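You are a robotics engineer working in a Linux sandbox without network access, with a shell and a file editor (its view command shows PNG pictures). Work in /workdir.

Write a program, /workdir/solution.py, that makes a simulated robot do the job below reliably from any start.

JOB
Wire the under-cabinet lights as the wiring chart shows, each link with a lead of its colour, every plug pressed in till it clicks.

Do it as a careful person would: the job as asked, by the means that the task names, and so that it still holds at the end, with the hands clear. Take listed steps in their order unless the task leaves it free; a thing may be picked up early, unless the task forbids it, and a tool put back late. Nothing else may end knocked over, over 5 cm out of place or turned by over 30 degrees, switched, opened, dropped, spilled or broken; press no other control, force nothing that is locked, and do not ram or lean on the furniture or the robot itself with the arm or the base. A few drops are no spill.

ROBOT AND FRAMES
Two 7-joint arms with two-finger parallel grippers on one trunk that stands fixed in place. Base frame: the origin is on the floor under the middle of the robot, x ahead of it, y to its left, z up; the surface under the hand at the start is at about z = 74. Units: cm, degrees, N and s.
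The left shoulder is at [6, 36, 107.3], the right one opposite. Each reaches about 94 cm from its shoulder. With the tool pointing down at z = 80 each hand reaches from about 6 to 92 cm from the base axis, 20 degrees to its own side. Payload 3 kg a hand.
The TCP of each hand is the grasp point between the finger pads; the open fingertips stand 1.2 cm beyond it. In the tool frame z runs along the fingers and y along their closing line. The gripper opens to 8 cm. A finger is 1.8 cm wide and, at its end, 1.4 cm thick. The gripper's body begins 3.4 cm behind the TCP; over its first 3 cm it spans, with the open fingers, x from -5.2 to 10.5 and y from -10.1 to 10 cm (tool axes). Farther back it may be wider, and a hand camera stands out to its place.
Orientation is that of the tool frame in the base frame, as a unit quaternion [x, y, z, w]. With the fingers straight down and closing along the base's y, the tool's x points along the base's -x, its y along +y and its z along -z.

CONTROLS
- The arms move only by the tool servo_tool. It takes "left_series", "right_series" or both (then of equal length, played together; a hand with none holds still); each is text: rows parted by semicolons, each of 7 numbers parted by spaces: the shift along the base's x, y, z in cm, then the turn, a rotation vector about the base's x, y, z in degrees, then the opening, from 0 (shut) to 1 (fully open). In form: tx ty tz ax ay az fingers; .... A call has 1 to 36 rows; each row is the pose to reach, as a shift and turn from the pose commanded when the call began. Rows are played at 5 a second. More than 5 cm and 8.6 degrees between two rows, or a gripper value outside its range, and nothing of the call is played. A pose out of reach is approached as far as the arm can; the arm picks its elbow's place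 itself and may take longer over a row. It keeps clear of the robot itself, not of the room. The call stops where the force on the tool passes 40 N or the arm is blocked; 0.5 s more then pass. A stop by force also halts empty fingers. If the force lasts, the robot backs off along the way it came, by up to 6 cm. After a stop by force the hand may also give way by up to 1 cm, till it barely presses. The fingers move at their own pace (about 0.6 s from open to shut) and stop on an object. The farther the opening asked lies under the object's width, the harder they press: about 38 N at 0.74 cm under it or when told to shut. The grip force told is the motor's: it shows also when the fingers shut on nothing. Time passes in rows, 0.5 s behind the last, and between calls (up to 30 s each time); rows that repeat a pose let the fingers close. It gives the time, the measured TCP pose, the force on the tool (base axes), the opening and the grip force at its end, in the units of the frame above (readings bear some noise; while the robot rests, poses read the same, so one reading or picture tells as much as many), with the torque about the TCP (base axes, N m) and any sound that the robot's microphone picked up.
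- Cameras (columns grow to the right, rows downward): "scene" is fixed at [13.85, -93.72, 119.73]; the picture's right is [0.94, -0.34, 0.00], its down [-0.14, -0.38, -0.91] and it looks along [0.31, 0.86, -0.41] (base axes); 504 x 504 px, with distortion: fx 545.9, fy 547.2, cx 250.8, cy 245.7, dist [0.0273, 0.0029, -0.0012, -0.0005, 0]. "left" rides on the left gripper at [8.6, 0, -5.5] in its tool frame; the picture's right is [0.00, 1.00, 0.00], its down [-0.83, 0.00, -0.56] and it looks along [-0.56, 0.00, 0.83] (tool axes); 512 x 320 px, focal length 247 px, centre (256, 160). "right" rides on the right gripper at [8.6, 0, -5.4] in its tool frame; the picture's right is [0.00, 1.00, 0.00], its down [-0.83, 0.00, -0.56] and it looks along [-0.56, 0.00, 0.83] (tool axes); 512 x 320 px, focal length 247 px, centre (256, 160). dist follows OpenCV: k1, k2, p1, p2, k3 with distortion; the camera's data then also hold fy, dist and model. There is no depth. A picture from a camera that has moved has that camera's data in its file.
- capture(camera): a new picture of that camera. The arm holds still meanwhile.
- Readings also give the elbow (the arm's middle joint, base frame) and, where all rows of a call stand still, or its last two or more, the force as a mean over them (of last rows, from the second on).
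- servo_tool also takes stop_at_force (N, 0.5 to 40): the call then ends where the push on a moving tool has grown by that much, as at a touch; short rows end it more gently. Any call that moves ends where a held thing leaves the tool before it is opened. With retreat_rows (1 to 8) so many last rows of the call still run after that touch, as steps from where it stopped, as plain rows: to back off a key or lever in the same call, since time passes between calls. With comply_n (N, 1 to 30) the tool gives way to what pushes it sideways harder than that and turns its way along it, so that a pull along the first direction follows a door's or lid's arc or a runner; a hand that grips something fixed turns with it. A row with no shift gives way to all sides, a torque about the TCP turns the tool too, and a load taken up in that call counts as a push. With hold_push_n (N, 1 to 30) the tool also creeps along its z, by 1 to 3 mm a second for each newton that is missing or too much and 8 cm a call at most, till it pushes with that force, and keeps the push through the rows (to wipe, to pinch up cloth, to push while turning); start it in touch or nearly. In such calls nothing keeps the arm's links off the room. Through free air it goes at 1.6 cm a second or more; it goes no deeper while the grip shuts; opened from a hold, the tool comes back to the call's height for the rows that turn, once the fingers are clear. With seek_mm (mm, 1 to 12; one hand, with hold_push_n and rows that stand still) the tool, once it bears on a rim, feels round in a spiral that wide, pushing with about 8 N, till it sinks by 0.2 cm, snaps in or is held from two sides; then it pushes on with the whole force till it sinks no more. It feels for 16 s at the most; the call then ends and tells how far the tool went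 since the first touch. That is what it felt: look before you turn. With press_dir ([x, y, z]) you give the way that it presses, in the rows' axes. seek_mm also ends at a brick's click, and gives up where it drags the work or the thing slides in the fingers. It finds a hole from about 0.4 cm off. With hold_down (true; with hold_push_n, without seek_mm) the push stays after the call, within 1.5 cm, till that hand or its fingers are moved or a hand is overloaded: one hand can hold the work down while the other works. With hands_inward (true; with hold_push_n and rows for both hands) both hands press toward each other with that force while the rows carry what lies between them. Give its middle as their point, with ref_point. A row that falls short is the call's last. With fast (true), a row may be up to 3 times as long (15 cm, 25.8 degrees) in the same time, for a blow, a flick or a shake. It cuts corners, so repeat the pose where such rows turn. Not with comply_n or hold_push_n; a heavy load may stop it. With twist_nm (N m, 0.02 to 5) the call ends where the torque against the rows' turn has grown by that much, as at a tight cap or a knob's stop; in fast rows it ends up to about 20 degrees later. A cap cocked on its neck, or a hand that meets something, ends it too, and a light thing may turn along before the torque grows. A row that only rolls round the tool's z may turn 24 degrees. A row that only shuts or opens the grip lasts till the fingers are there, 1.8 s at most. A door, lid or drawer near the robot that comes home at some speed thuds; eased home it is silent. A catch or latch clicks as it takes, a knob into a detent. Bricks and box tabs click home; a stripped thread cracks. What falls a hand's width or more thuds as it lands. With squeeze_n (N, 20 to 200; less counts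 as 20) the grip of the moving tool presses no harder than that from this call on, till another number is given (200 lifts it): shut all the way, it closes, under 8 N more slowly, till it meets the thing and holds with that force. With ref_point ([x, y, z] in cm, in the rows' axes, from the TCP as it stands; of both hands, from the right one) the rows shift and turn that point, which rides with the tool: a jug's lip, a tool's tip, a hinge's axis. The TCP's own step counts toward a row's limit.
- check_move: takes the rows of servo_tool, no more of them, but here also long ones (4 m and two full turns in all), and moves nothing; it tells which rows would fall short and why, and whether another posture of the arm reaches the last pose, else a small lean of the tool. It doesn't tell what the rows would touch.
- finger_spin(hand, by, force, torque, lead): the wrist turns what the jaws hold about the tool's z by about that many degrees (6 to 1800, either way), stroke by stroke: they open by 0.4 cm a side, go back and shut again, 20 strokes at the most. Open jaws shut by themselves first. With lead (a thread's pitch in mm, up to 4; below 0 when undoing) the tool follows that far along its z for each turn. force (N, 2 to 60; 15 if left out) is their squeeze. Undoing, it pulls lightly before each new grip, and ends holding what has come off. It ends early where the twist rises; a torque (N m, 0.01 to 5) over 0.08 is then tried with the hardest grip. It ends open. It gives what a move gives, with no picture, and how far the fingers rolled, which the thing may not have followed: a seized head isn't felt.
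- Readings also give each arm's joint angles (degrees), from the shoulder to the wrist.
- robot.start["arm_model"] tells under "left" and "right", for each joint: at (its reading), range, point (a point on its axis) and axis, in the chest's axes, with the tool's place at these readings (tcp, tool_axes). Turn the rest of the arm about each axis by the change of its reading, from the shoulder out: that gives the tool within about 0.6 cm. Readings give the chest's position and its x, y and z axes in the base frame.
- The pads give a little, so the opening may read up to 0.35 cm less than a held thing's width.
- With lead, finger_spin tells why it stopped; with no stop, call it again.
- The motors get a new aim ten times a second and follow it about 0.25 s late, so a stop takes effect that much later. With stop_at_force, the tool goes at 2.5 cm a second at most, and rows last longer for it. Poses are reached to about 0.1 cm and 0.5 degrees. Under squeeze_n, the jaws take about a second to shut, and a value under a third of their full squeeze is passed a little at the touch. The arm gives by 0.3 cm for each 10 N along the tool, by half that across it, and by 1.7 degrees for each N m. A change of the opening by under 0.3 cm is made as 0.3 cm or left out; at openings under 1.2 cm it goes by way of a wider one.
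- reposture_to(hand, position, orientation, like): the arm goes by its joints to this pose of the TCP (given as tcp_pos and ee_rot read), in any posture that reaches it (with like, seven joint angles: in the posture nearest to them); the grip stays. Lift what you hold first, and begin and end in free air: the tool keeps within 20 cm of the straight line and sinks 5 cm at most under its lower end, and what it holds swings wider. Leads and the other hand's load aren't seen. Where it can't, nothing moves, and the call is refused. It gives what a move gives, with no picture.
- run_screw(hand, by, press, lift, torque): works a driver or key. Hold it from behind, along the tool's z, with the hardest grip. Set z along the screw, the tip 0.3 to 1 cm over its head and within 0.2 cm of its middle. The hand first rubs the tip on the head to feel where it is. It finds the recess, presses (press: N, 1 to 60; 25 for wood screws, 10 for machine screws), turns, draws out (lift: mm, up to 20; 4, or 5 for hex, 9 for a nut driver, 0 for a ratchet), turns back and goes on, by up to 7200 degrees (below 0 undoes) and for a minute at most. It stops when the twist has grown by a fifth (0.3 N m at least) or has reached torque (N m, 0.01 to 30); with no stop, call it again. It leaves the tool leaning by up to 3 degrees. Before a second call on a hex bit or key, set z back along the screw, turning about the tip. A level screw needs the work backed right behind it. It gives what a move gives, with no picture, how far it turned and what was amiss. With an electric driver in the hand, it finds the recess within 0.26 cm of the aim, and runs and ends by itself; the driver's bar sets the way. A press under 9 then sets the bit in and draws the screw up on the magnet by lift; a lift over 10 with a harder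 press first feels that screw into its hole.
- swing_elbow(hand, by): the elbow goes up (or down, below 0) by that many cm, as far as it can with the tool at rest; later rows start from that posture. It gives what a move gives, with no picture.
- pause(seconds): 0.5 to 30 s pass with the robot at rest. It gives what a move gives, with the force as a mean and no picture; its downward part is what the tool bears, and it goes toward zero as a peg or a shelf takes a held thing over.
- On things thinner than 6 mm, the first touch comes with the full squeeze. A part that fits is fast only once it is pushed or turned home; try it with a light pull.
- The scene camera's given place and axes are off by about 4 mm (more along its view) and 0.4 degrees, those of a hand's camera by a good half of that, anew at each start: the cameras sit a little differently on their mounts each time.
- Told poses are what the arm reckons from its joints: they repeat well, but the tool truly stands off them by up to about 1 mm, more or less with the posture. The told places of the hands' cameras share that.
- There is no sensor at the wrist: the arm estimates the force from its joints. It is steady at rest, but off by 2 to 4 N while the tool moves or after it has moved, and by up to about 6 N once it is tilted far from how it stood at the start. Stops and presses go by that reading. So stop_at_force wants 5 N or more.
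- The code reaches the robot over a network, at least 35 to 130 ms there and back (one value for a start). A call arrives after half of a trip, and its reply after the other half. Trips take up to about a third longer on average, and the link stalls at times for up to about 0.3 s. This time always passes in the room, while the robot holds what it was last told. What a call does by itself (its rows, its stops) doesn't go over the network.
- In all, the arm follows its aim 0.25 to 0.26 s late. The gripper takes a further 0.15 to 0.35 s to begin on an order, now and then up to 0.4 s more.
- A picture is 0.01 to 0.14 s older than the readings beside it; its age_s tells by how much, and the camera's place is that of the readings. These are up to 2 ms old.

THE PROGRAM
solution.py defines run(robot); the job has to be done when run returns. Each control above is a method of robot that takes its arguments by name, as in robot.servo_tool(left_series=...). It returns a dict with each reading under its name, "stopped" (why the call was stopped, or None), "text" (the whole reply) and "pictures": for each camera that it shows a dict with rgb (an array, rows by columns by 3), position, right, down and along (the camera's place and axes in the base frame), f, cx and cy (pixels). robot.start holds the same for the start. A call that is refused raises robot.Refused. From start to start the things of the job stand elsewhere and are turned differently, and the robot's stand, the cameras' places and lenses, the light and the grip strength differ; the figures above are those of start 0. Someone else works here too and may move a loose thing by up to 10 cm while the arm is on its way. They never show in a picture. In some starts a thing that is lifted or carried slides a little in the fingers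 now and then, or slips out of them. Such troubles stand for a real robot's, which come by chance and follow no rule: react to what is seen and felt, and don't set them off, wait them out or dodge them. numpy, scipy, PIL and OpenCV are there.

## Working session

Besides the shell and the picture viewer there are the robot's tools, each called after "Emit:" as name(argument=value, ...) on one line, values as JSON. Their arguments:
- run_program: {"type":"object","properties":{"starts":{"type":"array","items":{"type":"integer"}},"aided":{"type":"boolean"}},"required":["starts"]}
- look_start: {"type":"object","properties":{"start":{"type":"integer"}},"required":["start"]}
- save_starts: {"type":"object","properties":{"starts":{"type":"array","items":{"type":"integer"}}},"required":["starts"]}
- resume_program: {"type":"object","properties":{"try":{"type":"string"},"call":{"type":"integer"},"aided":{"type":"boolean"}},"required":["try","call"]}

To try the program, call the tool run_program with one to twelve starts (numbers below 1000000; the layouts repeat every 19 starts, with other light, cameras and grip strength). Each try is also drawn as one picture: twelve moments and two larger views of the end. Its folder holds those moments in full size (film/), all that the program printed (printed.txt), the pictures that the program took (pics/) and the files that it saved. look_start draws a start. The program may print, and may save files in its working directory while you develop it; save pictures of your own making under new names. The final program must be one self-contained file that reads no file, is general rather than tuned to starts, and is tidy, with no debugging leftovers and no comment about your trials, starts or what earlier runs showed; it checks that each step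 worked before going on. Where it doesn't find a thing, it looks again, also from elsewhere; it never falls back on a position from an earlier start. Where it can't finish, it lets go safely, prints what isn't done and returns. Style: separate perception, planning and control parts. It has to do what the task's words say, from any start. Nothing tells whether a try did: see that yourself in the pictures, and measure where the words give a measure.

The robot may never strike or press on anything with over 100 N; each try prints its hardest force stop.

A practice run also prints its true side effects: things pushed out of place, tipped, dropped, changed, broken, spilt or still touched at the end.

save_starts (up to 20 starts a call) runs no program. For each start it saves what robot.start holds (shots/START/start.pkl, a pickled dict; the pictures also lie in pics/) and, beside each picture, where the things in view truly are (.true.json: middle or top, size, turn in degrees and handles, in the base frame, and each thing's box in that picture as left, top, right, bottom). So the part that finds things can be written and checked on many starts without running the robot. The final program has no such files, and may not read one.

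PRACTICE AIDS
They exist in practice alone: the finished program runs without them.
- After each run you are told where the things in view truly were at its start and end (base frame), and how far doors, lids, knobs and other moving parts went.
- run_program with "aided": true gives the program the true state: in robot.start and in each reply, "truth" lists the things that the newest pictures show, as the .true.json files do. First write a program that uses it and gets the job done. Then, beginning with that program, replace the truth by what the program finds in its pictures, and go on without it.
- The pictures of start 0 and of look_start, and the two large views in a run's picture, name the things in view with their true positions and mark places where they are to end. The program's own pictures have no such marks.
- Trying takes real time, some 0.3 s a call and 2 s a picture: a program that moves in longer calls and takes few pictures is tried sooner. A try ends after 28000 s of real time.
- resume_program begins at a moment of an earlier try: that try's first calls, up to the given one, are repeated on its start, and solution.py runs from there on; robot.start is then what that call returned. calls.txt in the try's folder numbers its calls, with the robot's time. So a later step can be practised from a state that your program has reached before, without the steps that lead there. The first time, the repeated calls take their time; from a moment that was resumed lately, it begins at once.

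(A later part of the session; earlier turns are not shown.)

```bash
cd /workdir && cat dev/p1_percept.py
```

```text
# ======================================================================================================
# Perception
# ======================================================================================================

def ramp(values, low, high):
    return np.clip((values - low) / (high - low), 0.0, 1.0)


class View:
    """A picture of a hand's camera. `mount` corrects the camera's place (cm) and axes (degrees)."""

    def __init__(self, picture, hand, tool_pose, width, mount):
        self.hand, self.mount, self.tool_pose, self.width = hand, mount, tool_pose, width
        self.told_origin = np.array(picture["position"], float)
        self.told_axes = np.array([picture["right"], picture["down"], picture["along"]], float).T
        self.focal, self.centre = picture["f"], np.array([picture["cx"], picture["cy"]])
        self.rgb = np.asarray(picture["rgb"])
        self.shape = self.rgb.shape[:2]
        self.free = ~self.cover([to_outer(tool_pose, box_corners(*box)) for box in finger_boxes(width)], 11)
        self.features = self._features()
        self.maps = {}

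    def _features(self):
        """Brightness, redness and yellowness as logarithms, each less that of the wooden table."""
        log = np.log(cv2.GaussianBlur(self.rgb.astype(np.float32), (0, 0), 0.6) + 10)
        features = np.dstack([log.mean(2), log[..., 0] - log[..., 1], log[..., 1] - log[..., 2]])
        samples = features[self.free][::7]
        wood = np.array([np.median(samples[:, 0]), 0.19, 0.28])
        for reach in (0.12, 0.07, 0.05):
            near = samples[np.linalg.norm(samples[:, 1:] - wood[1:], axis=1) < reach]
            wood = np.median(near, axis=0) if len(near) > 200 else wood
        self.wood = wood
        return (features - wood).astype(np.float32)

    def camera(self, mount=None):
        mount = self.mount if mount is None else mount
        axes = self.told_axes @ Rotation.from_rotvec(mount[3:], degrees=True).as_matrix()
        return self.told_origin + self.told_axes @ mount[:3], axes

    def project(self, points, camera=None):
        """Pixel indices (column, row) of points, and their depths."""
        origin, axes = camera or self.camera()
        local = (np.asarray(points) - origin) @ axes
        depth = np.maximum(local[..., 2], 0.5)
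        return self.centre - 0.5 + self.focal * local[..., :2] / depth[..., None], depth

    def cover(self, solids, margin):
        """The pixels that convex solids, given by their corners, cover."""
        mask = np.zeros(self.shape, np.uint8)
        for corners in solids:
            pixels, depth = self.project(corners)
            if depth.max() > 0.5:
                cv2.fillConvexPoly(mask, cv2.convexHull(np.round(pixels).astype(np.int32)), 1)
        return cv2.dilate(mask, np.ones((margin, margin), np.uint8)) > 0

    def sample(self, image, points, usable=None):
        """Values of an image at points, and whether each could be seen."""
        pixels, _ = self.project(points)
        column, row = np.round(pixels[..., 0]).astype(int), np.round(pixels[..., 1]).astype(int)
        inside = (column >= 0) & (column < self.shape[1]) & (row >= 0) & (row < self.shape[0])
        column, row = np.where(inside, column, 0), np.where(inside, row, 0)
        return image[row, column], inside & (self.free if usable is None else usable)[row, column]

    def colour_map(self, colour, board):
        """How much each pixel looks like a lead of this colour, and the pixels where that tells something."""
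        if colour not in self.maps:
            light, red, yellow = np.moveaxis(self.features, 2, 0)
            grey = -(red * self.wood[1] + yellow * self.wood[2]) / (self.wood[1:] @ self.wood[1:])
            neutral = ramp(-grey, -2.2, -1.7) * ramp(-red, -0.1, 0.0)
            likeness = {
                "red": ramp(red, 0.15, 0.55) * ramp(-yellow, -0.25, -0.05),
                "blue": ramp(grey, 1.2, 3.0),
                "white": ramp(grey, 0.25, 0.75) * neutral * ramp(light, -0.25, 0.1),
                "black": ramp(grey, 0.1, 0.65) * neutral * ramp(-light, 0.05, 0.35),
            }[colour]
            alike = {"white": ("light", "mixed"), "black": ("dark", "mixed")}.get(colour, ())
            solids = [to_outer(board.pose, box_corners((box[0], box[2], PLATE[4]), (box[1], box[3], box[4])))
                      for box, shade in DEVICES if shade in alike]
            self.maps[colour] = likeness.astype(np.float32), self.free & ~self.cover(solids, 5)
        return self.maps[colour]


# ---------------------------------------------------------------------------------------- the board

def board_pattern():
    """Points of the board with the weights that their brightness and yellowness get in a match."""
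    points, weights = [], []
    for (x0, x1, y0, y1, top), shade in DEVICES[:-1]:
        if shade != "mixed":
            for x, y in itertools.product((x0 + 0.7, x1 - 0.7), np.linspace(y0 + 0.6, y1 - 0.6, 6)):
                points.append((x, y, top))
                weights.append((1.0 if shade == "light" else -2.5, -1.0))
    for y in np.linspace(-39, 39, 30):
        points += [(0.4, y, PLATE[4]), (8.7, y, PLATE[4]), (-1.2, y, 0.0)]
        weights += [(0.0, 2.0), (0.0, 1.0), (0.0, -1.0)]
    for x, y in itertools.product((2.0, 4.0), (23.6, 10.0, -11.3, -25.1, 39.0, -38.5)):
        points.append((x, y, PLATE[4]))
        weights.append((0.0, 3.0))
    return np.array(points), np.array(weights)


def find_board(views):
    """The board's rough pose, by matching its pattern of light, dark and orange parts; None if not seen."""
    cell, pad = 0.4, 115
    points, weights = board_pattern()
    xs, ys = np.arange(30, 85, cell), np.arange(-40, 40, cell)
    wide = np.meshgrid(xs[0] + cell * np.arange(-pad, len(xs) + pad),
                       ys[0] + cell * np.arange(-pad, len(ys) + pad), indexing="ij")
    layers = {}
    for height in np.unique(points[:, 2]):
        grid = np.dstack([*wide, np.full_like(wide[0], TABLE_Z + height)])
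        total, count = 0.0, 0.0
        for view in views:
            values, seen = view.sample(view.features[..., ::2], grid)
            total, count = total + np.clip(values, -0.6, 0.6) * seen[..., None], count + seen[..., None]
        layers[height] = total / np.maximum(count, 1)
    best = (0.0, None)
    for yaw in np.arange(-20, 20.1, 0.8):
        match = np.zeros((len(xs), len(ys)))
        cells = pad + np.round(points @ turn("z", yaw).T / cell).astype(int)
        for (i, j, _), height, weight in zip(cells, points[:, 2], weights):
            match += layers[height][i:i + len(xs), j:j + len(ys)] @ weight
        i, j = np.unravel_index(match.argmax(), match.shape)
        best = max(best, (match[i, j], (xs[i], ys[j], TABLE_Z, yaw)), key=lambda item: item[0])
    return Board(*best[1]) if best[0] > 0.12 * np.abs(weights).sum() else None


HOLE_CELL = 0.05
HOLE_GRID = np.dstack([*np.mgrid[-70:71, -70:71] * HOLE_CELL, np.zeros((141, 141))])


def hole_map(view, guess):
    """How much each point of a level grid around a guessed socket looks like its dark hole; None if not in view."""
    pixels, depth = view.project(guess + HOLE_GRID)
    if depth[70, 70] > 42 or not view.sample(view.free, guess + HOLE_GRID[55:86:5, 55:86:5])[1].all():
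        return None
    pixels = pixels.astype(np.float32)
    patch = cv2.remap(np.exp(view.features[..., 0]), pixels[..., 0], pixels[..., 1], cv2.INTER_CUBIC,
                      borderMode=cv2.BORDER_REPLICATE)
    surround = cv2.morphologyEx(patch, cv2.MORPH_CLOSE, cv2.getStructuringElement(cv2.MORPH_ELLIPSE, (25, 25)))
    return cv2.GaussianBlur(1 - patch / surround, (0, 0), 3.0)


def find_hole(view, guess, reach):
    """The pixel of a socket's hole near a guessed point, or None."""
    dark, distance = hole_map(view, guess), np.linalg.norm(HOLE_GRID, axis=2)
    if dark is None:
        return None
    peak = np.unravel_index(np.where(distance < reach, dark, -1).argmax(), dark.shape)
    if dark[peak] < 0.2 or distance[peak] > reach - 2 * HOLE_CELL:
        return None
    mass = np.maximum(dark - 0.6 * dark[peak], 0) * (np.linalg.norm(HOLE_GRID - HOLE_GRID[peak], axis=2) < 0.5)
    return view.project(guess + np.tensordot(mass, HOLE_GRID, 2) / mass.sum())[0]


def align_board(board, views):
    """The pose near a rough one at which all sockets together best meet dark holes; print beside them does not."""
    maps = {name: [hole_map(view, board.socket(name)) for view in views] for name in PLAIN_SOCKETS}
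    maps = {name: cv2.GaussianBlur(np.mean([dark for dark in darks if dark is not None] or [HOLE_GRID[..., 2]], axis=0),
                                   (0, 0), 2.0) for name, darks in maps.items()}
    best = (-1.0, board)
    for yaw in np.arange(-3.5, 3.6, 0.25):
        turned = Board(*board.place + [0, 0, 0, yaw])
        match = sum(ndimage.shift(dark, (board.socket(name) - turned.socket(name))[:2] / HOLE_CELL, order=0)
                    for name, dark in maps.items())
        peak = np.unravel_index(match.argmax(), match.shape)
        best = max(best, (match[peak], Board(*turned.place + np.r_[HOLE_GRID[peak], 0])), key=lambda item: item[0])
    return best[1]


def refine_board(board, views, mounts):
    """Fit the board's pose and the cameras' mounts to the holes seen. None, where they do not bear the fit out."""
    spread = np.array([5, 5, 0.12, 5] + 2 * [0.15, 0.15, 0.15, 0.2, 0.2, 0.2])
    prior = np.r_[board.place[:2], TABLE_Z, board.place[3], np.zeros(12)]
    for mount in mounts.values():
        mount[:] = 0.0
    board = align_board(board, views)
    for reach in (0.8, 0.6):
        holes = [(view, name, find_hole(view, board.socket(name), reach)) for view in views for name in PLAIN_SOCKETS]
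        holes = [hole for hole in holes if hole[2] is not None]
        if len(holes) < 8:
            return None

        def misfit(values):
            trial, mount = Board(*values[:4]), dict(zip(HANDS, values[4:].reshape(2, 6)))
            return np.array([view.project(trial.socket(name), view.camera(mount[view.hand]))[0] - pixel
                             for view, name, pixel in holes]) / 0.8

        fit = least_squares(lambda values: np.r_[misfit(values).ravel(), (values - prior) / spread],
                            np.r_[board.place, mounts["left"], mounts["right"]], loss="soft_l1", x_scale=spread)
        board = Board(*fit.x[:4])
        mounts["left"][:], mounts["right"][:] = fit.x[4:].reshape(2, 6)
    agreeing = [name for (_, name, _), error in zip(holes, misfit(fit.x)) if np.linalg.norm(error) < 2.5]
    in_view = sum(hole_map(view, board.socket(name)) is not None for view in views for name in PLAIN_SOCKETS)
    note("board", board.place, len(agreeing), in_view, mounts)
    return board if len(set(agreeing)) >= 6 and len(agreeing) > 0.7 * in_view else None


# ---------------------------------------------------------------------------------------- the plugs

# Probes around a plug's outline: (back from the tip, sideways), in groups with a weight each.
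PROBES = (
    (0.75, [(back, side) for back in (1.4, 2.3, 3.2) for side in (-0.4, 0.0, 0.4)]),
    (0.25, [(back, 0.0) for back in (4.0, 4.5, 5.0, 5.5)]),
    (-0.45, [(back, side) for back in (1.5, 2.3, 3.1) for side in (-1.2, 1.2)]),
    (-0.30, [(0.3, -0.6), (0.3, 0.6), (-0.5, 0.0), (-0.9, 0.0)]),
    (-0.25, [(back, side) for back in (4.6, 5.2) for side in (-0.75, 0.75)]),
)


def plug_scores(views, board, colour, centres, axes):
    """How well plugs at these poses agree with the pictures, up to 1, and from how many views they are seen."""
    total, count = 0.0, 0.0
    for view in views:
        likeness, usable = view.colour_map(colour, board)
        sideways = unit(np.cross(axes, centres - view.camera()[0]))
        score, share = 0.0, None
        for weight, probes in PROBES:
            back, side = np.array(probes).T[..., None]
            points = centres[..., None, :] + (BODY_MIDDLE - back) * axes[..., None, :] + side * sideways[..., None, :]
            values, seen = view.sample(likeness, points, usable)
            score = score + weight * ((values * seen).sum(-1) + 0.02) / (seen.sum(-1) + 0.06)
            share = seen.mean(-1) ** 2 if share is None else share
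        total, count = total + score * share, count + share
    return total / np.maximum(count, 0.8), count


def ring(radius, back):
    angles = np.arange(8) * np.pi / 4
    return np.c_[radius * np.cos(angles), radius * np.sin(angles), np.full(8, -back)]


# A plug's parts in its own frame: the corners of a convex core, and how far the part stands out around it.
BODY_PART = (box_corners((-0.45, -0.45, -BODY_END + 0.2), (0.45, 0.45, -PIN_END - 0.2)), BODY_HALF - 0.45)
RELIEF_PART = (np.r_[ring(0.42, BODY_END), ring(0.27, RELIEF_END)], 0.0)
PIN_PART = (np.array([(0.0, 0.0, -0.25), (0.0, 0.0, -PIN_END)]), 0.3)


def outline_distance(view, camera, pixels, frame, part):
    """Signed distance (pixels) from the outline of a plug's part."""
    corners, depth = view.project(to_outer(frame, part[0]), camera)
    corners = corners[cv2.convexHull(corners.astype(np.float32), returnPoints=False)[:, 0]]
    edges, offsets = np.roll(corners, -1, axis=0) - corners, pixels[:, None] - corners
    share = np.clip((offsets * edges).sum(-1) / np.maximum((edges ** 2).sum(-1), 1e-9), 0, 1)
    distance = np.sqrt(((offsets - share[..., None] * edges) ** 2).sum(-1).min(1))
    inside = (edges[:, 0] * offsets[..., 1] - edges[:, 1] * offsets[..., 0] > 0).all(1)
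    return np.where(inside, -distance, distance) - part[1] * view.focal / depth.mean()


def coloured_distance(view, camera, pixels, frame):
    return np.minimum(*(outline_distance(view, camera, pixels, frame, part) for part in (BODY_PART, RELIEF_PART)))


def outline_patch(view, board, colour, frame, band):
    """The telling pixels within a band (cm) of a plug's outline, with their likeness to its colour."""
    likeness, usable = view.colour_map(colour, board)
    (middle, end), depth = view.project(to_outer(frame, [(0, 0, -BODY_MIDDLE), (0, 0, -RELIEF_END + 0.3)]))
    scale, camera = view.focal / depth[0], view.camera()
    span = np.arange(-int(3.2 * scale), int(3.2 * scale) + 1, 1 + int(scale // 18))
    pixels = np.dstack(np.meshgrid(span + int(middle[0]), span + int(middle[1]))).reshape(-1, 2)
    pixels = pixels[((pixels >= 0) & (pixels < view.shape[::-1])).all(1)]
    distance = coloured_distance(view, camera, pixels, frame)
    on_pin = (outline_distance(view, camera, pixels, frame, PIN_PART) < 0.1 * scale) & (distance > -0.1 * scale)
    on_cord = (pixels - end) @ (end - middle) > 0
    pixels = pixels[(np.abs(distance) < band * scale) & ~on_pin & ~on_cord & usable[pixels[:, 1], pixels[:, 0]]]
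    return view, camera, pixels, likeness[pixels[:, 1], pixels[:, 0]]


def refine_plug(views, board, plug, lying):
    """Fit a plug's outline to the pictures; a lying plug is kept flat on the table."""
    if lying:
        plug = plug.with_pose(np.r_[plug.centre[:2], board.place[2] + BODY_HALF], unit(plug.axis * [1, 1, 0]), 0.0)
    free = np.array([1, 1, not lying, not lying, 1, not lying])
    spread = np.array([1.5, 1.5, 1.5, 0.6, 0.6, 2.0, 0.15])

    def moved(values):
        moves = values[:6] * free
        axis = unit(plug.axis + moves[3:5] @ np.array(across(plug.axis)))
        return plug.with_pose(plug.centre + moves[:3], axis, np.degrees(moves[5]))

    def misfit(values):
        frame = moved(values).frame()
        return np.concatenate([values / spread] + [
            0.5 - 0.5 * np.tanh((coloured_distance(view, camera, pixels, frame) - values[6]) / softness) - likeness
            for view, camera, pixels, likeness in patches])

    for band, softness in ((0.8, 2.5), (0.5, 1.5), (0.35, 1.2)):
        patches = [outline_patch(view, board, plug.colour, plug.frame(), band) for view in views]
        patches = [patch for patch in patches if len(patch[2]) > 30]
        if not patches:
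            return Plug(plug.colour, plug.centre, plug.axis, score=0.0)
        starts = [np.array([0, 0, 0, 0, 0, roll, 0]) + 1e-3 for roll in np.radians([0, -15, 15, -30, 30, 45])]
        start = min(starts, key=lambda values: (misfit(values) ** 2).sum())
        plug = moved(least_squares(misfit, start, x_scale=0.1 * spread, max_nfev=10, ftol=1e-3).x)
    plug.score = float(plug_scores(views, board, plug.colour, plug.centre, plug.axis)[0])
    return plug


def sphere_directions(count):
    k = np.arange(count) + 0.5
    height, angle = 1 - 2 * k / count, k * np.pi * (3 - np.sqrt(5))
    return np.c_[np.sqrt(1 - height ** 2)[:, None] * np.c_[np.cos(angle), np.sin(angle)], height]


def find_plugs(views, board, colour, low, high, lying):
    """The plugs of a colour within a box, best first. With `lying`, only those flat on the table."""
    cell = 0.3
    heights = [board.place[2] + BODY_HALF] if lying else np.arange(low[2], high[2], cell)
    grid = np.stack(np.meshgrid(np.arange(low[0], high[0], cell), np.arange(low[1], high[1], cell), heights,
                                indexing="ij"), -1).astype(np.float32)
    total, count = 0.0, 0.0
    for view in views:
        likeness, usable = view.colour_map(colour, board)
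        scale = view.focal / np.linalg.norm(view.camera()[0] - (np.add(low, high) / 2))
        blobs = cv2.GaussianBlur(likeness, (0, 0), 0.36 * scale) - 0.6 * cv2.GaussianBlur(likeness, (0, 0), 1.5 * scale)
        values, seen = view.sample(blobs, grid, usable)
        total, count = total + values * seen, count + seen
    least_views = 1 if lying else 2
    thickness = total / np.maximum(count, 1) * (count >= least_views) + 0.01 * count
    peaks = (thickness == ndimage.maximum_filter(thickness, 5)) & (thickness > 0.4)
    if lying:
        angles = np.radians(np.arange(0, 360, 10))
        axes = np.c_[np.cos(angles), np.sin(angles), np.zeros_like(angles)]
    else:
        axes = sphere_directions(300)
    guesses = []
    for peak in grid[peaks][np.argsort(-thickness[peaks])[:60]]:
        centres = peak + np.multiply.outer([-0.8, -0.4, 0.0, 0.4, 0.8], axes)
        scores, _ = plug_scores(views, board, colour, centres, np.broadcast_to(axes, centres.shape))
        i, j = np.unravel_index(scores.argmax(), scores.shape)
        guesses.append(Plug(colour, centres[i, j], axes[j], score=scores[i, j]))
    plugs, random = [], np.random.default_rng(0)
    level = np.array([1, 1, not lying])
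    for plug in sorted(guesses, key=lambda plug: -plug.score)[:24]:
        for spread in (0.3, 0.15):
            centres = plug.centre + np.r_[[np.zeros(3)], random.normal(0, spread, (200, 3)) * level]
            axes = unit(plug.axis + np.r_[[np.zeros(3)], random.normal(0, 0.4 * spread, (200, 3)) * level])
            scores, seen_from = plug_scores(views, board, colour, centres, axes)
            best = np.argsort(-scores)[:6]
            plug = Plug(colour, centres[best].mean(0), unit(axes[best].mean(0)), score=scores[best].mean())
        if plug.score > 0.55 and seen_from[best[0]] > least_views - 0.6:
            plugs.append(plug)
    return distinct(plugs)


def distinct(plugs):
    """The plugs, best first, without those that take up the room of a better one."""
    kept = []
    for plug in sorted(plugs, key=lambda plug: -plug.score):
        if all(np.linalg.norm(plug.centre - other.at([1.5, 2.3, 3.3, 4.5]), axis=1).min() > 1.1 for other in kept):
            kept.append(plug)
    return kept


def trace_cord(views, board, plug):
    """Points 1 cm apart along the cord that leaves a plug: the smooth run that best agrees with the pictures."""
    maps = [(view, *view.colour_map(plug.colour, board)) for view in views]
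    maps = [(view, cv2.GaussianBlur(likeness, (0, 0), 1.3) - 0.7 * cv2.GaussianBlur(likeness, (0, 0), 9.0), usable)
            for view, likeness, usable in maps]
    bends = np.concatenate([np.zeros((1, 2)), ring(0.15, 0)[:, :2], ring(0.32, 0)[:, :2], ring(0.55, 0)[:, :2]])
    runs, headings, scores = plug.at([RELIEF_END])[None], -plug.axis[None], np.zeros(1)
    for _ in range(20):
        headings = unit(headings[:, None] + bends @ np.stack(across(headings), 1)).reshape(-1, 3)
        runs = np.repeat(runs, len(bends), axis=0)
        points = runs[:, -1] + headings
        points[:, 2] = np.maximum(points[:, 2], board.place[2] + CORD_RADIUS)
        values, seen = np.array([view.sample(ridges, points, usable) for view, ridges, usable in maps]).swapaxes(0, 1)
        scores = ((scores[:, None] - 0.5 * (bends ** 2).sum(1)).ravel() - 0.01 * (points[:, 2] - board.place[2])
                  + (values * seen).sum(0) / (seen.sum(0) + 0.5))
        order = np.argsort(-scores)[:6000]
        _, firsts = np.unique(np.round(np.c_[points, headings][order] / 0.3), axis=0, return_index=True)
        kept = order[np.sort(firsts)[:600]]
        runs, headings, scores = np.concatenate([runs, points[:, None]], 1)[kept], headings[kept], scores[kept]
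    return runs[0]


def is_missing(views, board, plug):
    """Whether the pictures show that a plug is not at its place."""
    values = []
    for view in views:
        likeness, usable = view.colour_map(plug.colour, board)
        sideways = unit(np.cross(plug.axis, plug.centre - view.camera()[0]))
        points = plug.at(np.arange(1.6, RELIEF_END, 0.3))[:, None] + np.multiply.outer([-0.25, 0.0, 0.25], sideways)
        samples, seen = view.sample(likeness, points, usable)
        values += list(samples.max(1)[seen.all(1)])
    return len(values) >= 5 and np.mean(values) < 0.55


def may_hang_from(plug, seated):
    """Whether a plug is raised at its rear, with the cord leaving toward a seated plug."""
    return plug.axis[2] < -0.2 and np.linalg.norm(plug.at(RELIEF_END + 8) - seated.at(RELIEF_END)) < 15


def oddness(one, other):
    """How unlike the two ends of a lead at rest, side by side and parallel, two plugs are."""
    return (abs(one.gap(other) - PLUG_SPACING) + abs((other.centre - one.centre) @ one.axis)
            + 4 * np.linalg.norm(other.axis - one.axis))


def pair_up(plugs):
    """The pairs of plugs that look like the two ends of one lead."""
    pairs = [pair for pair in itertools.combinations(plugs, 2) if pair[0].colour == pair[1].colour]
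    leads = []
    for pair in sorted(pairs, key=lambda pair: oddness(*pair) - 6 * (pair[0].score + pair[1].score)):
        if oddness(*pair) < 6 and not any(plug in lead for lead in leads for plug in pair):
            leads.append(pair)
    return leads
```

```bash
cd /workdir && cat dev/p2_plan.py
```

```text
# ======================================================================================================
# Planning
# ======================================================================================================

CAMERA_IN_TOOL, CAMERA_PITCH = np.array([8.6, 0.0, -5.45]), 56.0
GATE_Z, LOOSE_CARRY_Z, TETHERED_CARRY_Z = TABLE_Z + 32.0, TABLE_Z + 22.0, TABLE_Z + 16.0
GRIP_BACK, OVER_SOCKET, NEAREST_LIFT_X = 3.1, 1.8, 39.0
FULL_WIDTH, APPROACH_WIDTH, RELEASE_WIDTH = 8.0, 2.9, 2.2
INFEASIBLE = 1e3


def crowding(gap, least, ample):
    """The cost of a gap: nothing when it is ample, infeasible under the least."""
    return (1 - ramp(gap, least, ample)) ** 2 + INFEASIBLE * (gap < least)


def edge_points(boxes, spacing):
    """Points along the edges of boxes."""
    points = []
    for low, high in boxes:
        for a, b in itertools.combinations(box_corners(low, high), 2):
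            if np.count_nonzero(a != b) == 1:
                points.append(np.linspace(a, b, 1 + int(np.ceil(np.linalg.norm(a - b) / spacing))))
    return np.unique(np.round(np.concatenate(points), 2), axis=0)


def cord_between(one, other):
    """The likely run of the cord between two plugs: a smooth curve of the cord's length."""
    a, b, share = one.at(RELIEF_END), other.at(RELIEF_END), np.linspace(0, 1, 26)[:, None]
    for reach in np.arange(2.0, 18.0, 0.5):
        curve = ((1 - share) ** 3 * a + 3 * share * (1 - share) ** 2 * (a - reach * one.axis)
                 + 3 * share ** 2 * (1 - share) * (b - reach * other.axis) + share ** 3 * b)
        if np.linalg.norm(np.diff(curve, axis=0), axis=1).sum() > CORD_LENGTH - 2:
            break
    return curve


def tether(seated, free):
    """The likely run of a cord from a seated plug to a free one, which it leaves straight; without its last part."""
    a, apex, share = seated.at(RELIEF_END), free.at(RELIEF_END + 11), np.linspace(0, 1, 13)[:, None]
    curve = (1 - share) ** 2 * a + 2 * share * (1 - share) * (a - 6 * seated.axis) + share ** 2 * apex
    return np.r_[curve, free.at(RELIEF_END + np.arange(10, 5, -1))]


class Obstacles:
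    """The table, the board, the chart and seated plugs, which are firm, and loose plugs and cords, which give way."""

    def __init__(self, board, seated=(), loose=(), cords=()):
        self.board = board
        self.boxes = [standing_box(box) for box in (PLATE, KNOB, *(box for box, _ in DEVICES))]
        corners = np.concatenate([box_corners(*box)[1::2] for box in self.boxes])
        self.firm = np.concatenate([np.c_[to_outer(board.pose, corners), np.zeros(len(corners))],
                                    *map(self._spheres, seated)])
        self.loose = np.concatenate([np.zeros((0, 4)), *map(self._spheres, loose)])
        self.cords = np.concatenate([np.zeros((0, 4))] + [np.c_[cord, np.full(len(cord), CORD_RADIUS)] for cord in cords])

    @staticmethod
    def _spheres(plug):
        return np.c_[plug.at([0.4, 1.5, 2.3, 3.1, 4.3]), [0.3, 0.75, 0.75, 0.75, 0.35]]

    def distance(self, points, boxes):
        """Distance of points from the table, the chart, the next workplace and boxes on the board."""
        local = to_inner(self.board.pose, points).astype(np.float32)
        x, y, z = np.moveaxis(local, -1, 0)
        lean = np.radians(CHART_LEAN)
        chart = np.maximum.reduce([(CHART_FOOT - x) * np.cos(lean) + z * np.sin(lean), z - CHART_TOP,
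                                   np.abs(y) - CHART_HALF_WIDTH])
        distance = np.minimum.reduce([z, chart, box_distance(local, *standing_box(NEIGHBOUR))])
        near = (z < max(high[2] for _, high in boxes) + 12) & (x > -12)
        distance[near] = np.minimum.reduce([distance[near]] + [box_distance(local[near], *box) for box in boxes])
        return distance

    def headroom(self, points):
        """Distance of points from the table, the chart and the room that the board takes with its plugs in."""
        return self.distance(points, [standing_box(PLATE[:4] + (8.5,))])

    def room_around(self, points):
        """Least distance of points from loose plugs and cords."""
        things = np.concatenate([self.loose, self.cords])
        return np.linalg.norm(points[:, None] - things[:, :3], axis=-1).min(initial=20.0)

    @staticmethod
    def _from_hand(poses, width, spheres):
        """Gaps between the hand at poses and those of the spheres that lie near any of them."""
        places = poses[..., :3, 3].reshape(-1, 3)
        spheres = spheres[box_distance(spheres[:, :3], places.min(0), places.max(0)) < 18]
        local = to_inner(poses, spheres[:, :3]).astype(np.float32)
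        return np.minimum.reduce([box_distance(local, *box) for box in HAND_BOXES + finger_boxes(width)]) - spheres[:, 3]

    def clearance(self, poses, width):
        """Least gap between the hand at these poses and the firm things."""
        outline = np.concatenate([edge_points(HAND_BOXES, 1.5), edge_points(finger_boxes(width), 1.2)])
        return np.minimum(self.distance(to_outer(poses, outline), self.boxes).min(-1),
                          self._from_hand(poses, width, self.firm).min(-1, initial=20.0))

    def brush(self, poses, width):
        """How much the hand at these poses would push cords and, worse, loose plugs aside."""
        cords, plugs = (np.minimum(self._from_hand(poses, width, spheres) - 0.5, 0)
                        for spheres in (self.cords, self.loose))
        return np.sqrt((cords ** 2).sum(-1) + 25 * (plugs ** 2).sum(-1))


class Arm:
    """The kinematics of one arm, for many postures at once."""

    def __init__(self, model, chest, side):
        self.side, self.zero = side, np.array(model["at"], float)
        self.low, self.high = np.array(model["range"], float).T
        self.points = to_outer(chest, model["point"])
        self.axes = unit(np.array(model["axis"], float) @ chest[:3, :3].T)
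        self.tool = chest @ make_pose(model["tcp"], Rotation.from_matrix(np.array(model["tool_axes"]).T).as_matrix())
        self.shoulders = to_outer(chest, np.array(model["point"][1]) * [[1, 1, 1], [1, -1, 1]])

    def forward(self, joints):
        """The tool's poses, the points and axes of the joints, and the Jacobians (lengths in units of 25 cm)."""
        rotation, shift = np.tile(np.eye(3), (len(joints), 1, 1)), np.zeros((len(joints), 3))
        points, axes = [], []
        for point, axis, angle in zip(self.points, self.axes, np.radians(joints - self.zero).T):
            points.append(rotation @ point + shift)
            axes.append(rotation @ axis)
            cross = np.cross(np.eye(3), axis)
            rotation = rotation @ (np.eye(3) + np.multiply.outer(np.sin(angle), cross)
                                   + np.multiply.outer(1 - np.cos(angle), cross @ cross))
            shift = points[-1] - rotation @ point
        tool, points, axes = make_pose(shift, rotation) @ self.tool, np.stack(points, 1), np.stack(axes, 1)
        return tool, points, axes, np.concatenate([np.cross(axes, tool[:, None, :3, 3] - points) / 25, axes], 2)

    def solve(self, joints, targets, rounds, centring):
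        """Postures near the given ones that reach the targets, drawn a little toward the joints' middles."""
        middle, half = (self.low + self.high) / 2, (self.high - self.low) / 2
        for left in range(rounds, 0, -1):
            tool, _, _, jacobian = self.forward(joints)
            error = np.c_[(targets[:, :3, 3] - tool[:, :3, 3]) / 25,
                          np.radians(rotation_vector(targets[:, :3, :3] @ transposed(tool[:, :3, :3])))]
            error /= np.maximum(1, np.linalg.norm(error, axis=1, keepdims=True) / 0.5)
            wish = -centring * (left > 1) * ((joints - middle) / half) ** 3
            error -= (wish[:, None] @ jacobian)[:, 0]
            weights = np.linalg.solve(transposed(jacobian) @ jacobian + 1e-3 * np.eye(6), error[..., None])
            joints = np.clip(joints + np.degrees(wish + (jacobian @ weights)[..., 0]), self.low, self.high)
        return joints

    def strain(self, joints, targets, obstacles):
        """The cost of postures: for nearness to the joints' ends, to a singularity and to things."""
        tool, points, axes, jacobian = self.forward(joints)
        distance, angle = pose_gap(tool, targets)
        margin = np.minimum(joints - self.low, self.high - joints)
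        dexterity = np.sqrt(np.abs(np.linalg.eigvalsh(transposed(jacobian) @ jacobian)[:, 0]))
        elbow, wrist, bulge = points[:, 3], points[:, 5], -7.5 * self.side * axes[:, 5]
        links = np.stack([tool[:, :3, 3] - back * tool[:, :3, 2] for back in (16, 25)]
                         + [wrist, wrist + bulge, 0.75 * wrist + 0.25 * elbow + 0.7 * bulge,
                            0.4 * wrist + 0.6 * elbow, elbow], 1)
        to_columns = np.min([box_distance(links, top - 40 * UP, top + 10 * UP) for top in self.shoulders], (0, 2))
        gap = np.minimum(obstacles.headroom(links).min(1) - 6.0, to_columns - 16.0)
        return (crowding(margin, 4, 30).sum(1) + 1.5 * crowding(dexterity, 0.08, 0.35) + 1.5 * crowding(gap, 0, 5)
                + INFEASIBLE * ((distance > 0.5) | (angle > 2)))

    def track(self, joints, paths, obstacles):
        """The worst strain on each path (second axis; the first runs along it) when it is begun in these postures."""
        joints = self.solve(joints, paths[0], 2, 0.0)
        cost, alive = np.zeros(len(joints)), np.arange(len(joints))
        for targets in [paths[0], *subdivide(paths, 7.0, 15.0)]:
            before, joints = joints, self.solve(joints, targets[alive], 3, 0.005)
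            whirl = (np.abs(joints - before)[:, :6].max(1) / 40) ** 2
            cost[alive] = np.maximum(cost[alive], self.strain(joints, targets[alive], obstacles) + whirl)
            alive, joints = alive[cost[alive] < INFEASIBLE], joints[cost[alive] < INFEASIBLE]
            if not len(alive):
                break
        return cost

    def postures_for(self, paths, obstacles, random, seeds):
        """For each path the best posture to begin it in, and its cost."""
        count = paths.shape[1]
        paths = np.repeat(paths, seeds, axis=1)
        spread = random.uniform(-1, 1, (count * seeds, 7)) * [70, 40, 70, 40, 160, 40, 150]
        first = self.solve(np.clip([0, 10, 0, 115, 0, 50, -45] + spread, self.low, self.high), paths[0], 30, 0.2)
        cost = self.track(first, paths, obstacles)
        best = cost.reshape(count, seeds).argmin(1) + seeds * np.arange(count)
        return first[best], cost[best]


def viewpoint(target, azimuth, elevation, distance):
    """The tool's pose at which its camera looks at a target; at azimuth 0 it looks from the robot's side."""
    rotation = turn("z", azimuth) @ turn("y", elevation - CAMERA_PITCH) @ DOWN
    along = turn("z", azimuth) @ turn("y", elevation) @ [1.0, 0.0, 0.0]
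    return make_pose(np.asarray(target) - distance * along - rotation @ CAMERA_IN_TOOL, rotation)


def gate_over(poses):
    """Poses high over these, where the arm is free to change its posture."""
    place = poses[..., :3, 3]
    return make_pose(np.stack([np.clip(place[..., 0], 44, 58), place[..., 1], np.maximum(place[..., 2], GATE_Z)], -1),
                     poses[..., :3, :3])


def at_height(poses, height):
    return shifted(poses, np.multiply.outer(height - poses[..., 2, 3], UP))


def grip_pose(slant, offset):
    """The tool in a plug's frame: slanted against the plug (above 0 with the camera on the pin's side)."""
    slant = np.asarray(slant, float)
    return make_pose(np.stack(np.broadcast_arrays(np.sign(slant) * offset, 0.0, -GRIP_BACK), -1), turn("y", -slant))


def backed_off(frames, tools, distance):
    """Tool poses drawn back from plugs, half along the fingers and half square to the plug."""
    back = -tools[..., :3, 2]
    square = unit(back - frames[..., :3, 2] * (back * frames[..., :3, 2]).sum(-1, keepdims=True))
    return shifted(tools, distance * unit(back + square))


def twisting(starts, ends, long_way, count):
    """Poses from starts to ends, in which the fingers swing the short way and the hand rolls either way."""
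    z0, z1 = starts[..., :3, 2], ends[..., :3, 2]
    pivot, swing = np.cross(z0, z1), np.degrees(np.arccos(np.clip((z0 * z1).sum(-1), -1, 1)))
    rest = transposed(turn(pivot, swing) @ starts[..., :3, :3]) @ ends[..., :3, :3]
    roll = np.degrees(np.arctan2(rest[..., 1, 0], rest[..., 0, 0]))
    roll = roll - 360 * np.sign(roll) * long_way
    return [make_pose(starts[..., :3, 3] * (1 - share) + ends[..., :3, 3] * share,
                      turn(pivot, swing * share) @ starts[..., :3, :3] @ turn("z", roll * share))
            for share in np.arange(1, count + 1) / count]


def rocked(tools, grips, angle):
    """Tool poses turned about the held plug's tip, in the plane between the fingers."""
    return tools @ np.linalg.inv(grips) @ make_pose(np.zeros(3), turn("y", angle)) @ grips


@dataclass
class Entry:
    """How an arm begins a path: at a gate, in a posture."""
    hand: str
    gate: np.ndarray
    joints: np.ndarray
    cost: float


@dataclass
class Transfer:
    """A way to bring a plug over a socket."""
    entry: Entry
    plug: Plug
    frame: np.ndarray       # the plug's frame, with y the way the fingers close
    grip: np.ndarray        # the tool in that frame
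    hover: np.ndarray
    carry: np.ndarray       # poses from just over the grasp to over the socket
    roll: float             # the plug's roll in the socket


def cheapest_first(transfers):
    return sorted(transfers, key=lambda transfer: transfer.entry.cost)


class Planner:
    """Chooses the arm, the grasp, the way and the hand's bearing at the socket."""

    ARCH_BEARING, ARCH_SPAN, DRAG = 45.0, 7.5, 6.0

    # Slants of the hand against a plug, with their costs. The cord of a raised plug is apt to catch on the camera.
    LYING_SLANTS = {40: 0.1, 46: 0.2, 55: 0.4, 65: 0.7, 75: 1.3, -58: 0.5, -65: 0.7, -75: 1.3}
    UPRIGHT_SLANTS = {28: 1.0, 34: 0.3, 42: 0.1, 50: 0.0, 60: 0.4, 72: 1.1, -34: 4.0, -50: 3.0, -60: 1.2, -72: 1.5}
    STEEP_SLANTS = {34: 0.4, 50: 0.0, 70: 0.0, 90: 0.2, 110: 0.5, -60: 0.3, -75: 0.2, -90: 0.2, -110: 0.5}

    def __init__(self, arms):
        self.arms, self.random = arms, np.random.default_rng(0)
        self.variety = 0.0      # chance in the costs, so that a new try differs from a failed one

    def chance(self, count):
        return self.variety * self.random.random(count)

    def can_follow(self, hand, joints, path, obstacles):
        """Whether the arm, from this posture, keeps clear of things and of its joints' ends on a path."""
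        return self.arms[hand].track(np.array([joints], float), np.array(path)[:, None], obstacles)[0] < INFEASIBLE

    def tours(self, hands, poses, obstacles):
        """Ways to begin a round of viewpoints, best first."""
        path = np.array([gate_over(poses[0]), *poses, gate_over(poses[-1])])
        if obstacles.clearance(np.array(subdivide(path, 3.0, 15.0)), FULL_WIDTH).min() < 1.0:
            return []
        entries = []
        for rank, hand in enumerate(hands):
            joints, cost = self.arms[hand].postures_for(path[:, None], obstacles, self.random, 60)
            entries += [Entry(hand, path[0], joints[0], cost[0] + 0.6 * rank)] * int(cost[0] < INFEASIBLE)
        return sorted(entries, key=lambda entry: entry.cost)

    def grasps(self, plug, obstacles, slants):
        """The rolls, slants and offsets of the grips that can be had on a plug, and their costs.

        A grip by two edges holds as well as one by two faces, but has to lie nearer to the middle of the pads.
        """
        rolls = (0, 180) if plug.lying else range(0, 360, 15)
        roll, slant = np.array(list(itertools.product(rolls, slants)), float).T
        edgewise = np.sin(np.radians(2 * roll)) ** 2
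        offset = np.where(edgewise > 0.5, 0.55, 0.93)
        frames = plug.frame() @ make_pose(np.zeros(3), turn("z", roll))
        tools = frames @ grip_pose(slant, offset)
        way_in = np.array([backed_off(frames, tools, distance) for distance in (1.5, 3.5, 6.0, 9.0)])
        cost = (crowding(obstacles.clearance(tools, APPROACH_WIDTH), 0.0, 0.8)
                + crowding(obstacles.clearance(way_in, APPROACH_WIDTH).min(0), 0.3, 1.5)
                + 0.7 * obstacles.brush(np.array([tools, *way_in]), APPROACH_WIDTH).max(0)
                + 0.4 * edgewise + np.array([slants[key] for key in slant]) + self.chance(len(roll)))
        return [column[cost < INFEASIBLE] for column in (roll, slant, offset, cost)]

    def insertions(self, seated, slant, offset, obstacles):
        """The rolls and frames of a plug over its socket, and their costs for this grip."""
        rolls = np.arange(0, 360, 10.0)
        frames = seated.frame() @ make_pose([0.0, 0.0, -PIN_END - OVER_SOCKET], turn("z", rolls))
        home = shifted(frames @ grip_pose(slant, offset), -(OVER_SOCKET + PIN_END) * UP)
        away = backed_off(frames, home, 4.0)
        cost = (crowding(obstacles.clearance(home, RELEASE_WIDTH), 0.2, 1.2)
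                + crowding(obstacles.clearance(away, RELEASE_WIDTH), 0.3, 1.5)
                + 0.15 * obstacles.brush(home, RELEASE_WIDTH)
                + 0.6 * (1 + np.sign(slant) * frames[:, :3, 0] @ obstacles.board.pose[:3, 0]))
        return rolls, frames, cost + self.chance(len(rolls))

    def landing(self, seated, rolls, obstacles):
        """The costs of rolls of a lead's first plug, by where its cord arches and lets the other plug land."""
        front = -obstacles.board.pose[:3, 0]
        arch = (seated.frame()[:3, :3] @ turn("z", rolls))[:, :, 1]
        places = seated.centre + self.ARCH_SPAN * arch + 1.5 * front
        gaps = np.linalg.norm(places[:, None, :2] - obstacles.loose[:, :2], axis=-1).min(1, initial=10.0)
        return 4 * (arch @ front - np.sin(np.radians(self.ARCH_BEARING))) ** 2 + 1 - ramp(gaps, 1.5, 4.5)

    def transfers(self, plug, socket, at_plug, at_socket, tethered):
        """Ways to bring a plug over a socket, best first. The cord of a loose lead bends toward its plug's y."""
        seated, by_grip, options = at_plug.board.seated_plug(plug.colour, socket), {}, []
        slants = self.LYING_SLANTS if plug.lying else self.UPRIGHT_SLANTS
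        for roll, slant, offset, grasp_cost in zip(*self.grasps(plug, at_plug, slants)):
            if (slant, offset) not in by_grip:
                by_grip[slant, offset] = self.insertions(seated, slant, offset, at_socket)
            rolls, ends, cost = by_grip[slant, offset]
            rolls = rolls - roll
            if tethered:
                cost = cost + grasp_cost + (pose_gap(plug.frame(roll), ends)[1] / 130) ** 2
            else:
                cost = cost + grasp_cost + self.landing(seated, rolls, at_socket)
            options += [(cost[k], plug.frame(roll), grip_pose(slant, offset), ends[k], rolls[k])
                        for k in np.argsort(cost)[:12 if plug.lying else 4] if cost[k] < INFEASIBLE]
        return self._best_ways(plug, options, at_socket, tethered)

    def relocations(self, plug, at_plug, at_table):
        """Ways to lay a lead out by this plug in free room before the board, best first."""
        board, places, options = at_plug.board, [], []
        for x, y, bearing in itertools.product((-7, -10), range(-30, 31, 5), (-30, 0, 30)):
            spot, heading = board.point((x, y, BODY_HALF + 0.15)), board.pose[:3, :3] @ turn("z", bearing)
            room = at_table.room_around(spot - np.multiply.outer([-2, 2, 6, 10, 14], heading[:, 0]))
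            places.append((3 * (1 - ramp(room, 2, 8)) + abs(spot[1]) / 40 + self.chance(1)[0], spot, heading))
        places.sort(key=lambda place: place[0])
        for roll, slant, offset, cost in zip(*self.grasps(plug, at_plug, self.STEEP_SLANTS)):
            dip = np.clip(60 - abs(slant), 0, 20)
            for crowd, spot, heading in places[:6 if plug.lying else 2]:
                over = Plug(plug.colour, spot + (OVER_SOCKET + PIN_END + dip / 40) * UP, heading @ turn("y", dip)[:, 0])
                options.append((cost + crowd + np.sin(np.radians(roll)) ** 2, plug.frame(roll),
                                grip_pose(slant, offset), over.frame(180 * (slant > 0)), 0.0))
        return self._best_ways(plug, options, at_table, False)

    def _best_ways(self, plug, options, obstacles, tethered):
        """Transfers for the cheapest options; where there are few, postures are searched for more widely."""
        options, found = sorted(options, key=lambda option: option[0]), []
        for first, seeds in ((0, 12), (40, 12), (80, 12), (120, 12), (0, 60), (40, 60), (160, 20)):
            if first < len(options) and (len(found) < 6 or found[0].entry.cost > options[first][0] + 1.5 * seeds / 12):
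                found = cheapest_first(found + self._ways(plug, options[first:first + 40], obstacles, tethered, seeds))
        return found

    def _ways(self, plug, options, obstacles, tethered, seeds):
        """The transfers that an arm can follow for these pairs of a grasp and an insertion."""
        options = [option + (way,) for option in options for way in ((0,) if tethered else (0, 1))]
        cost, frames, grips, ends, rolls, long_way = (np.array(column) for column in zip(*options))
        grasp, over = frames @ grips, ends @ grips
        hover = backed_off(frames, grasp, 9.0)
        if tethered:
            height, descent = TETHERED_CARRY_Z, [over]
        else:
            height, descent = LOOSE_CARRY_Z, [shifted(over, -self.DRAG * obstacles.board.pose[:3, 0]), over]
        lifted, staged = at_height(grasp, height), at_height(descent[0], height)
        lifted[:, 0, 3] = np.maximum(lifted[:, 0, 3], NEAREST_LIFT_X)
        carry = np.array([shifted(grasp, 2.0 * UP), lifted, *twisting(lifted, staged, long_way, 6), *descent])
        cost = cost + crowding(obstacles.clearance(np.array(subdivide(carry, 3.0, 20.0)), 1.3).min(0), 0.3, 1.5)
        home = shifted(over, -(OVER_SOCKET + PIN_END) * UP)
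        paths = np.array([gate_over(hover), hover, grasp, *carry, home, rocked(home, grips, 8), rocked(home, grips, -8),
                          backed_off(ends, home, 6.0), at_height(backed_off(ends, home, 6.0), GATE_Z)])
        found = []
        for hand in HANDS:
            joints, strain = self.arms[hand].postures_for(paths, obstacles, self.random, seeds)
            found += [Transfer(Entry(hand, paths[0, k], joints[k], cost[k] + strain[k]), plug, frames[k], grips[k],
                               hover[k], carry[:, k], rolls[k]) for k in np.flatnonzero(cost + strain < INFEASIBLE)]
        return found
```

```bash
cd /workdir && cat dev/p3_control.py
```

```text
# ======================================================================================================
# Control
# ======================================================================================================

class Setback(Exception):
    """A step did not work out."""


class Refusal(Setback):
    """The robot refused a call; nothing moved."""


class Rig:
    """The robot's controls, in terms of poses, with its newest readings."""

    def __init__(self, robot):
        self.robot, self.readings = robot, dict(robot.start)
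        self.mounts = {hand: np.zeros(6) for hand in HANDS}
        self.opening = {hand: FULL_WIDTH for hand in HANDS}
        self.sounds = []
        chest = make_pose(self.readings["chest position"], np.array(self.readings["chest axes"]).T)
        self.arms = {hand: Arm(robot.start["arm_model"][hand], chest, SIDE[hand]) for hand in HANDS}

    def call(self, control, **arguments):
        try:
            reply = getattr(self.robot, control)(**arguments)
        except self.robot.Refused as refusal:
            raise Refusal(f"{control} was refused: {refusal}") from None
        self.readings.update(reply)
        self.sounds += [sound for line in reply["text"].splitlines() if line.startswith("heard")
                        for sound in re.findall("snap|pop", line)]
        return reply

    def pose(self, hand):
        return make_pose(self.readings[hand + "_tcp_pos"],
                         Rotation.from_quat(self.readings[hand + "_ee_rot"]).as_matrix())

    def joints(self, hand):
        return self.readings[hand + "_joint angles"]

    def width(self, hand):
        return self.readings[hand + "_gripper_width"]

    def holds_plug(self, hand):
        return self.opening[hand] == 0 and 1.0 < self.width(hand) < 1.9

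    def view(self, hand):
        picture = self.call("capture", camera=hand)["pictures"][hand]
        return View(picture, hand, self.pose(hand), self.width(hand), self.mounts[hand])

    def series(self, hand, poses):
        """The rows that lead the hand through poses, as an argument of servo_tool."""
        start, poses = self.pose(hand), np.array(poses)
        rows = np.c_[poses[:, :3, 3] - start[:3, 3], rotation_vector(poses[:, :3, :3] @ start[:3, :3].T),
                     np.full(len(poses), self.opening[hand] / FULL_WIDTH)]
        return {hand + "_series": ";".join(" ".join(f"{value:.3f}" for value in row) for row in rows)}

    def in_reach(self, hand, poses):
        """Whether the arm can follow a path from where it stands."""
        poses = subdivide([self.pose(hand), *poses], 40.0, 50.0)
        return "every row is in reach" in self.call("check_move", **self.series(hand, poses))["text"]

    def follow(self, hand, poses, step=4.0, angle=7.5, **options):
        """Move through poses. Gives why the move was stopped, or None."""
        rows = subdivide([self.pose(hand), *poses], step, angle)
        while rows:
            turned = pose_gap(self.pose(hand), np.array(rows[:36]))[1]
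            count = max(1, int(np.argmax(np.r_[turned, 180] > 150)))
            part, rows = subdivide([self.pose(hand), rows[0]], 4.8, 8.3) + rows[1:count], rows[count:]
            part, rows = part[:36], part[36:] + rows
            stopped = self.call("servo_tool", **self.series(hand, part), **options)["stopped"]
            if stopped:
                return stopped
        return None

    def go(self, hand, poses, **options):
        """Move through poses, which must succeed."""
        stopped = self.follow(hand, poses, **options)
        distance, angle = pose_gap(self.pose(hand), poses[-1])
        if stopped or distance > 1.0 or angle > 4.0:
            raise Setback(f"the {hand} hand did not arrive: {stopped or 'it fell short'}")

    def stay(self, hand, rows, **options):
        return self.call("servo_tool", **self.series(hand, [self.pose(hand)] * rows), **options)["stopped"]

    def set_fingers(self, hand, width):
        self.opening[hand] = width
        self.stay(hand, 4)

    def reposture(self, hand, pose, joints, halvings=2):
        """Go by the joints from one high pose to another; a way that is refused is tried in halves."""
        try:
            self.call("reposture_to", hand=hand, position=pose[:3, 3].tolist(),
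                      orientation=Rotation.from_matrix(pose[:3, :3]).as_quat().tolist(), like=list(map(float, joints)))
        except Refusal:
            if not halvings:
                raise
            middle = (np.array(self.joints(hand)) + joints) / 2
            rotation = self.arms[hand].forward(middle[None])[0][0, :3, :3]
            via = gate_over(make_pose((self.pose(hand)[:3, 3] + pose[:3, 3]) / 2 + 4 * UP, rotation))
            self.reposture(hand, via, middle, halvings - 1)
            self.reposture(hand, pose, joints, halvings - 1)
        if pose_gap(self.pose(hand), pose)[0] > 1.5:
            raise Setback(f"the {hand} arm did not reach its new posture")
```

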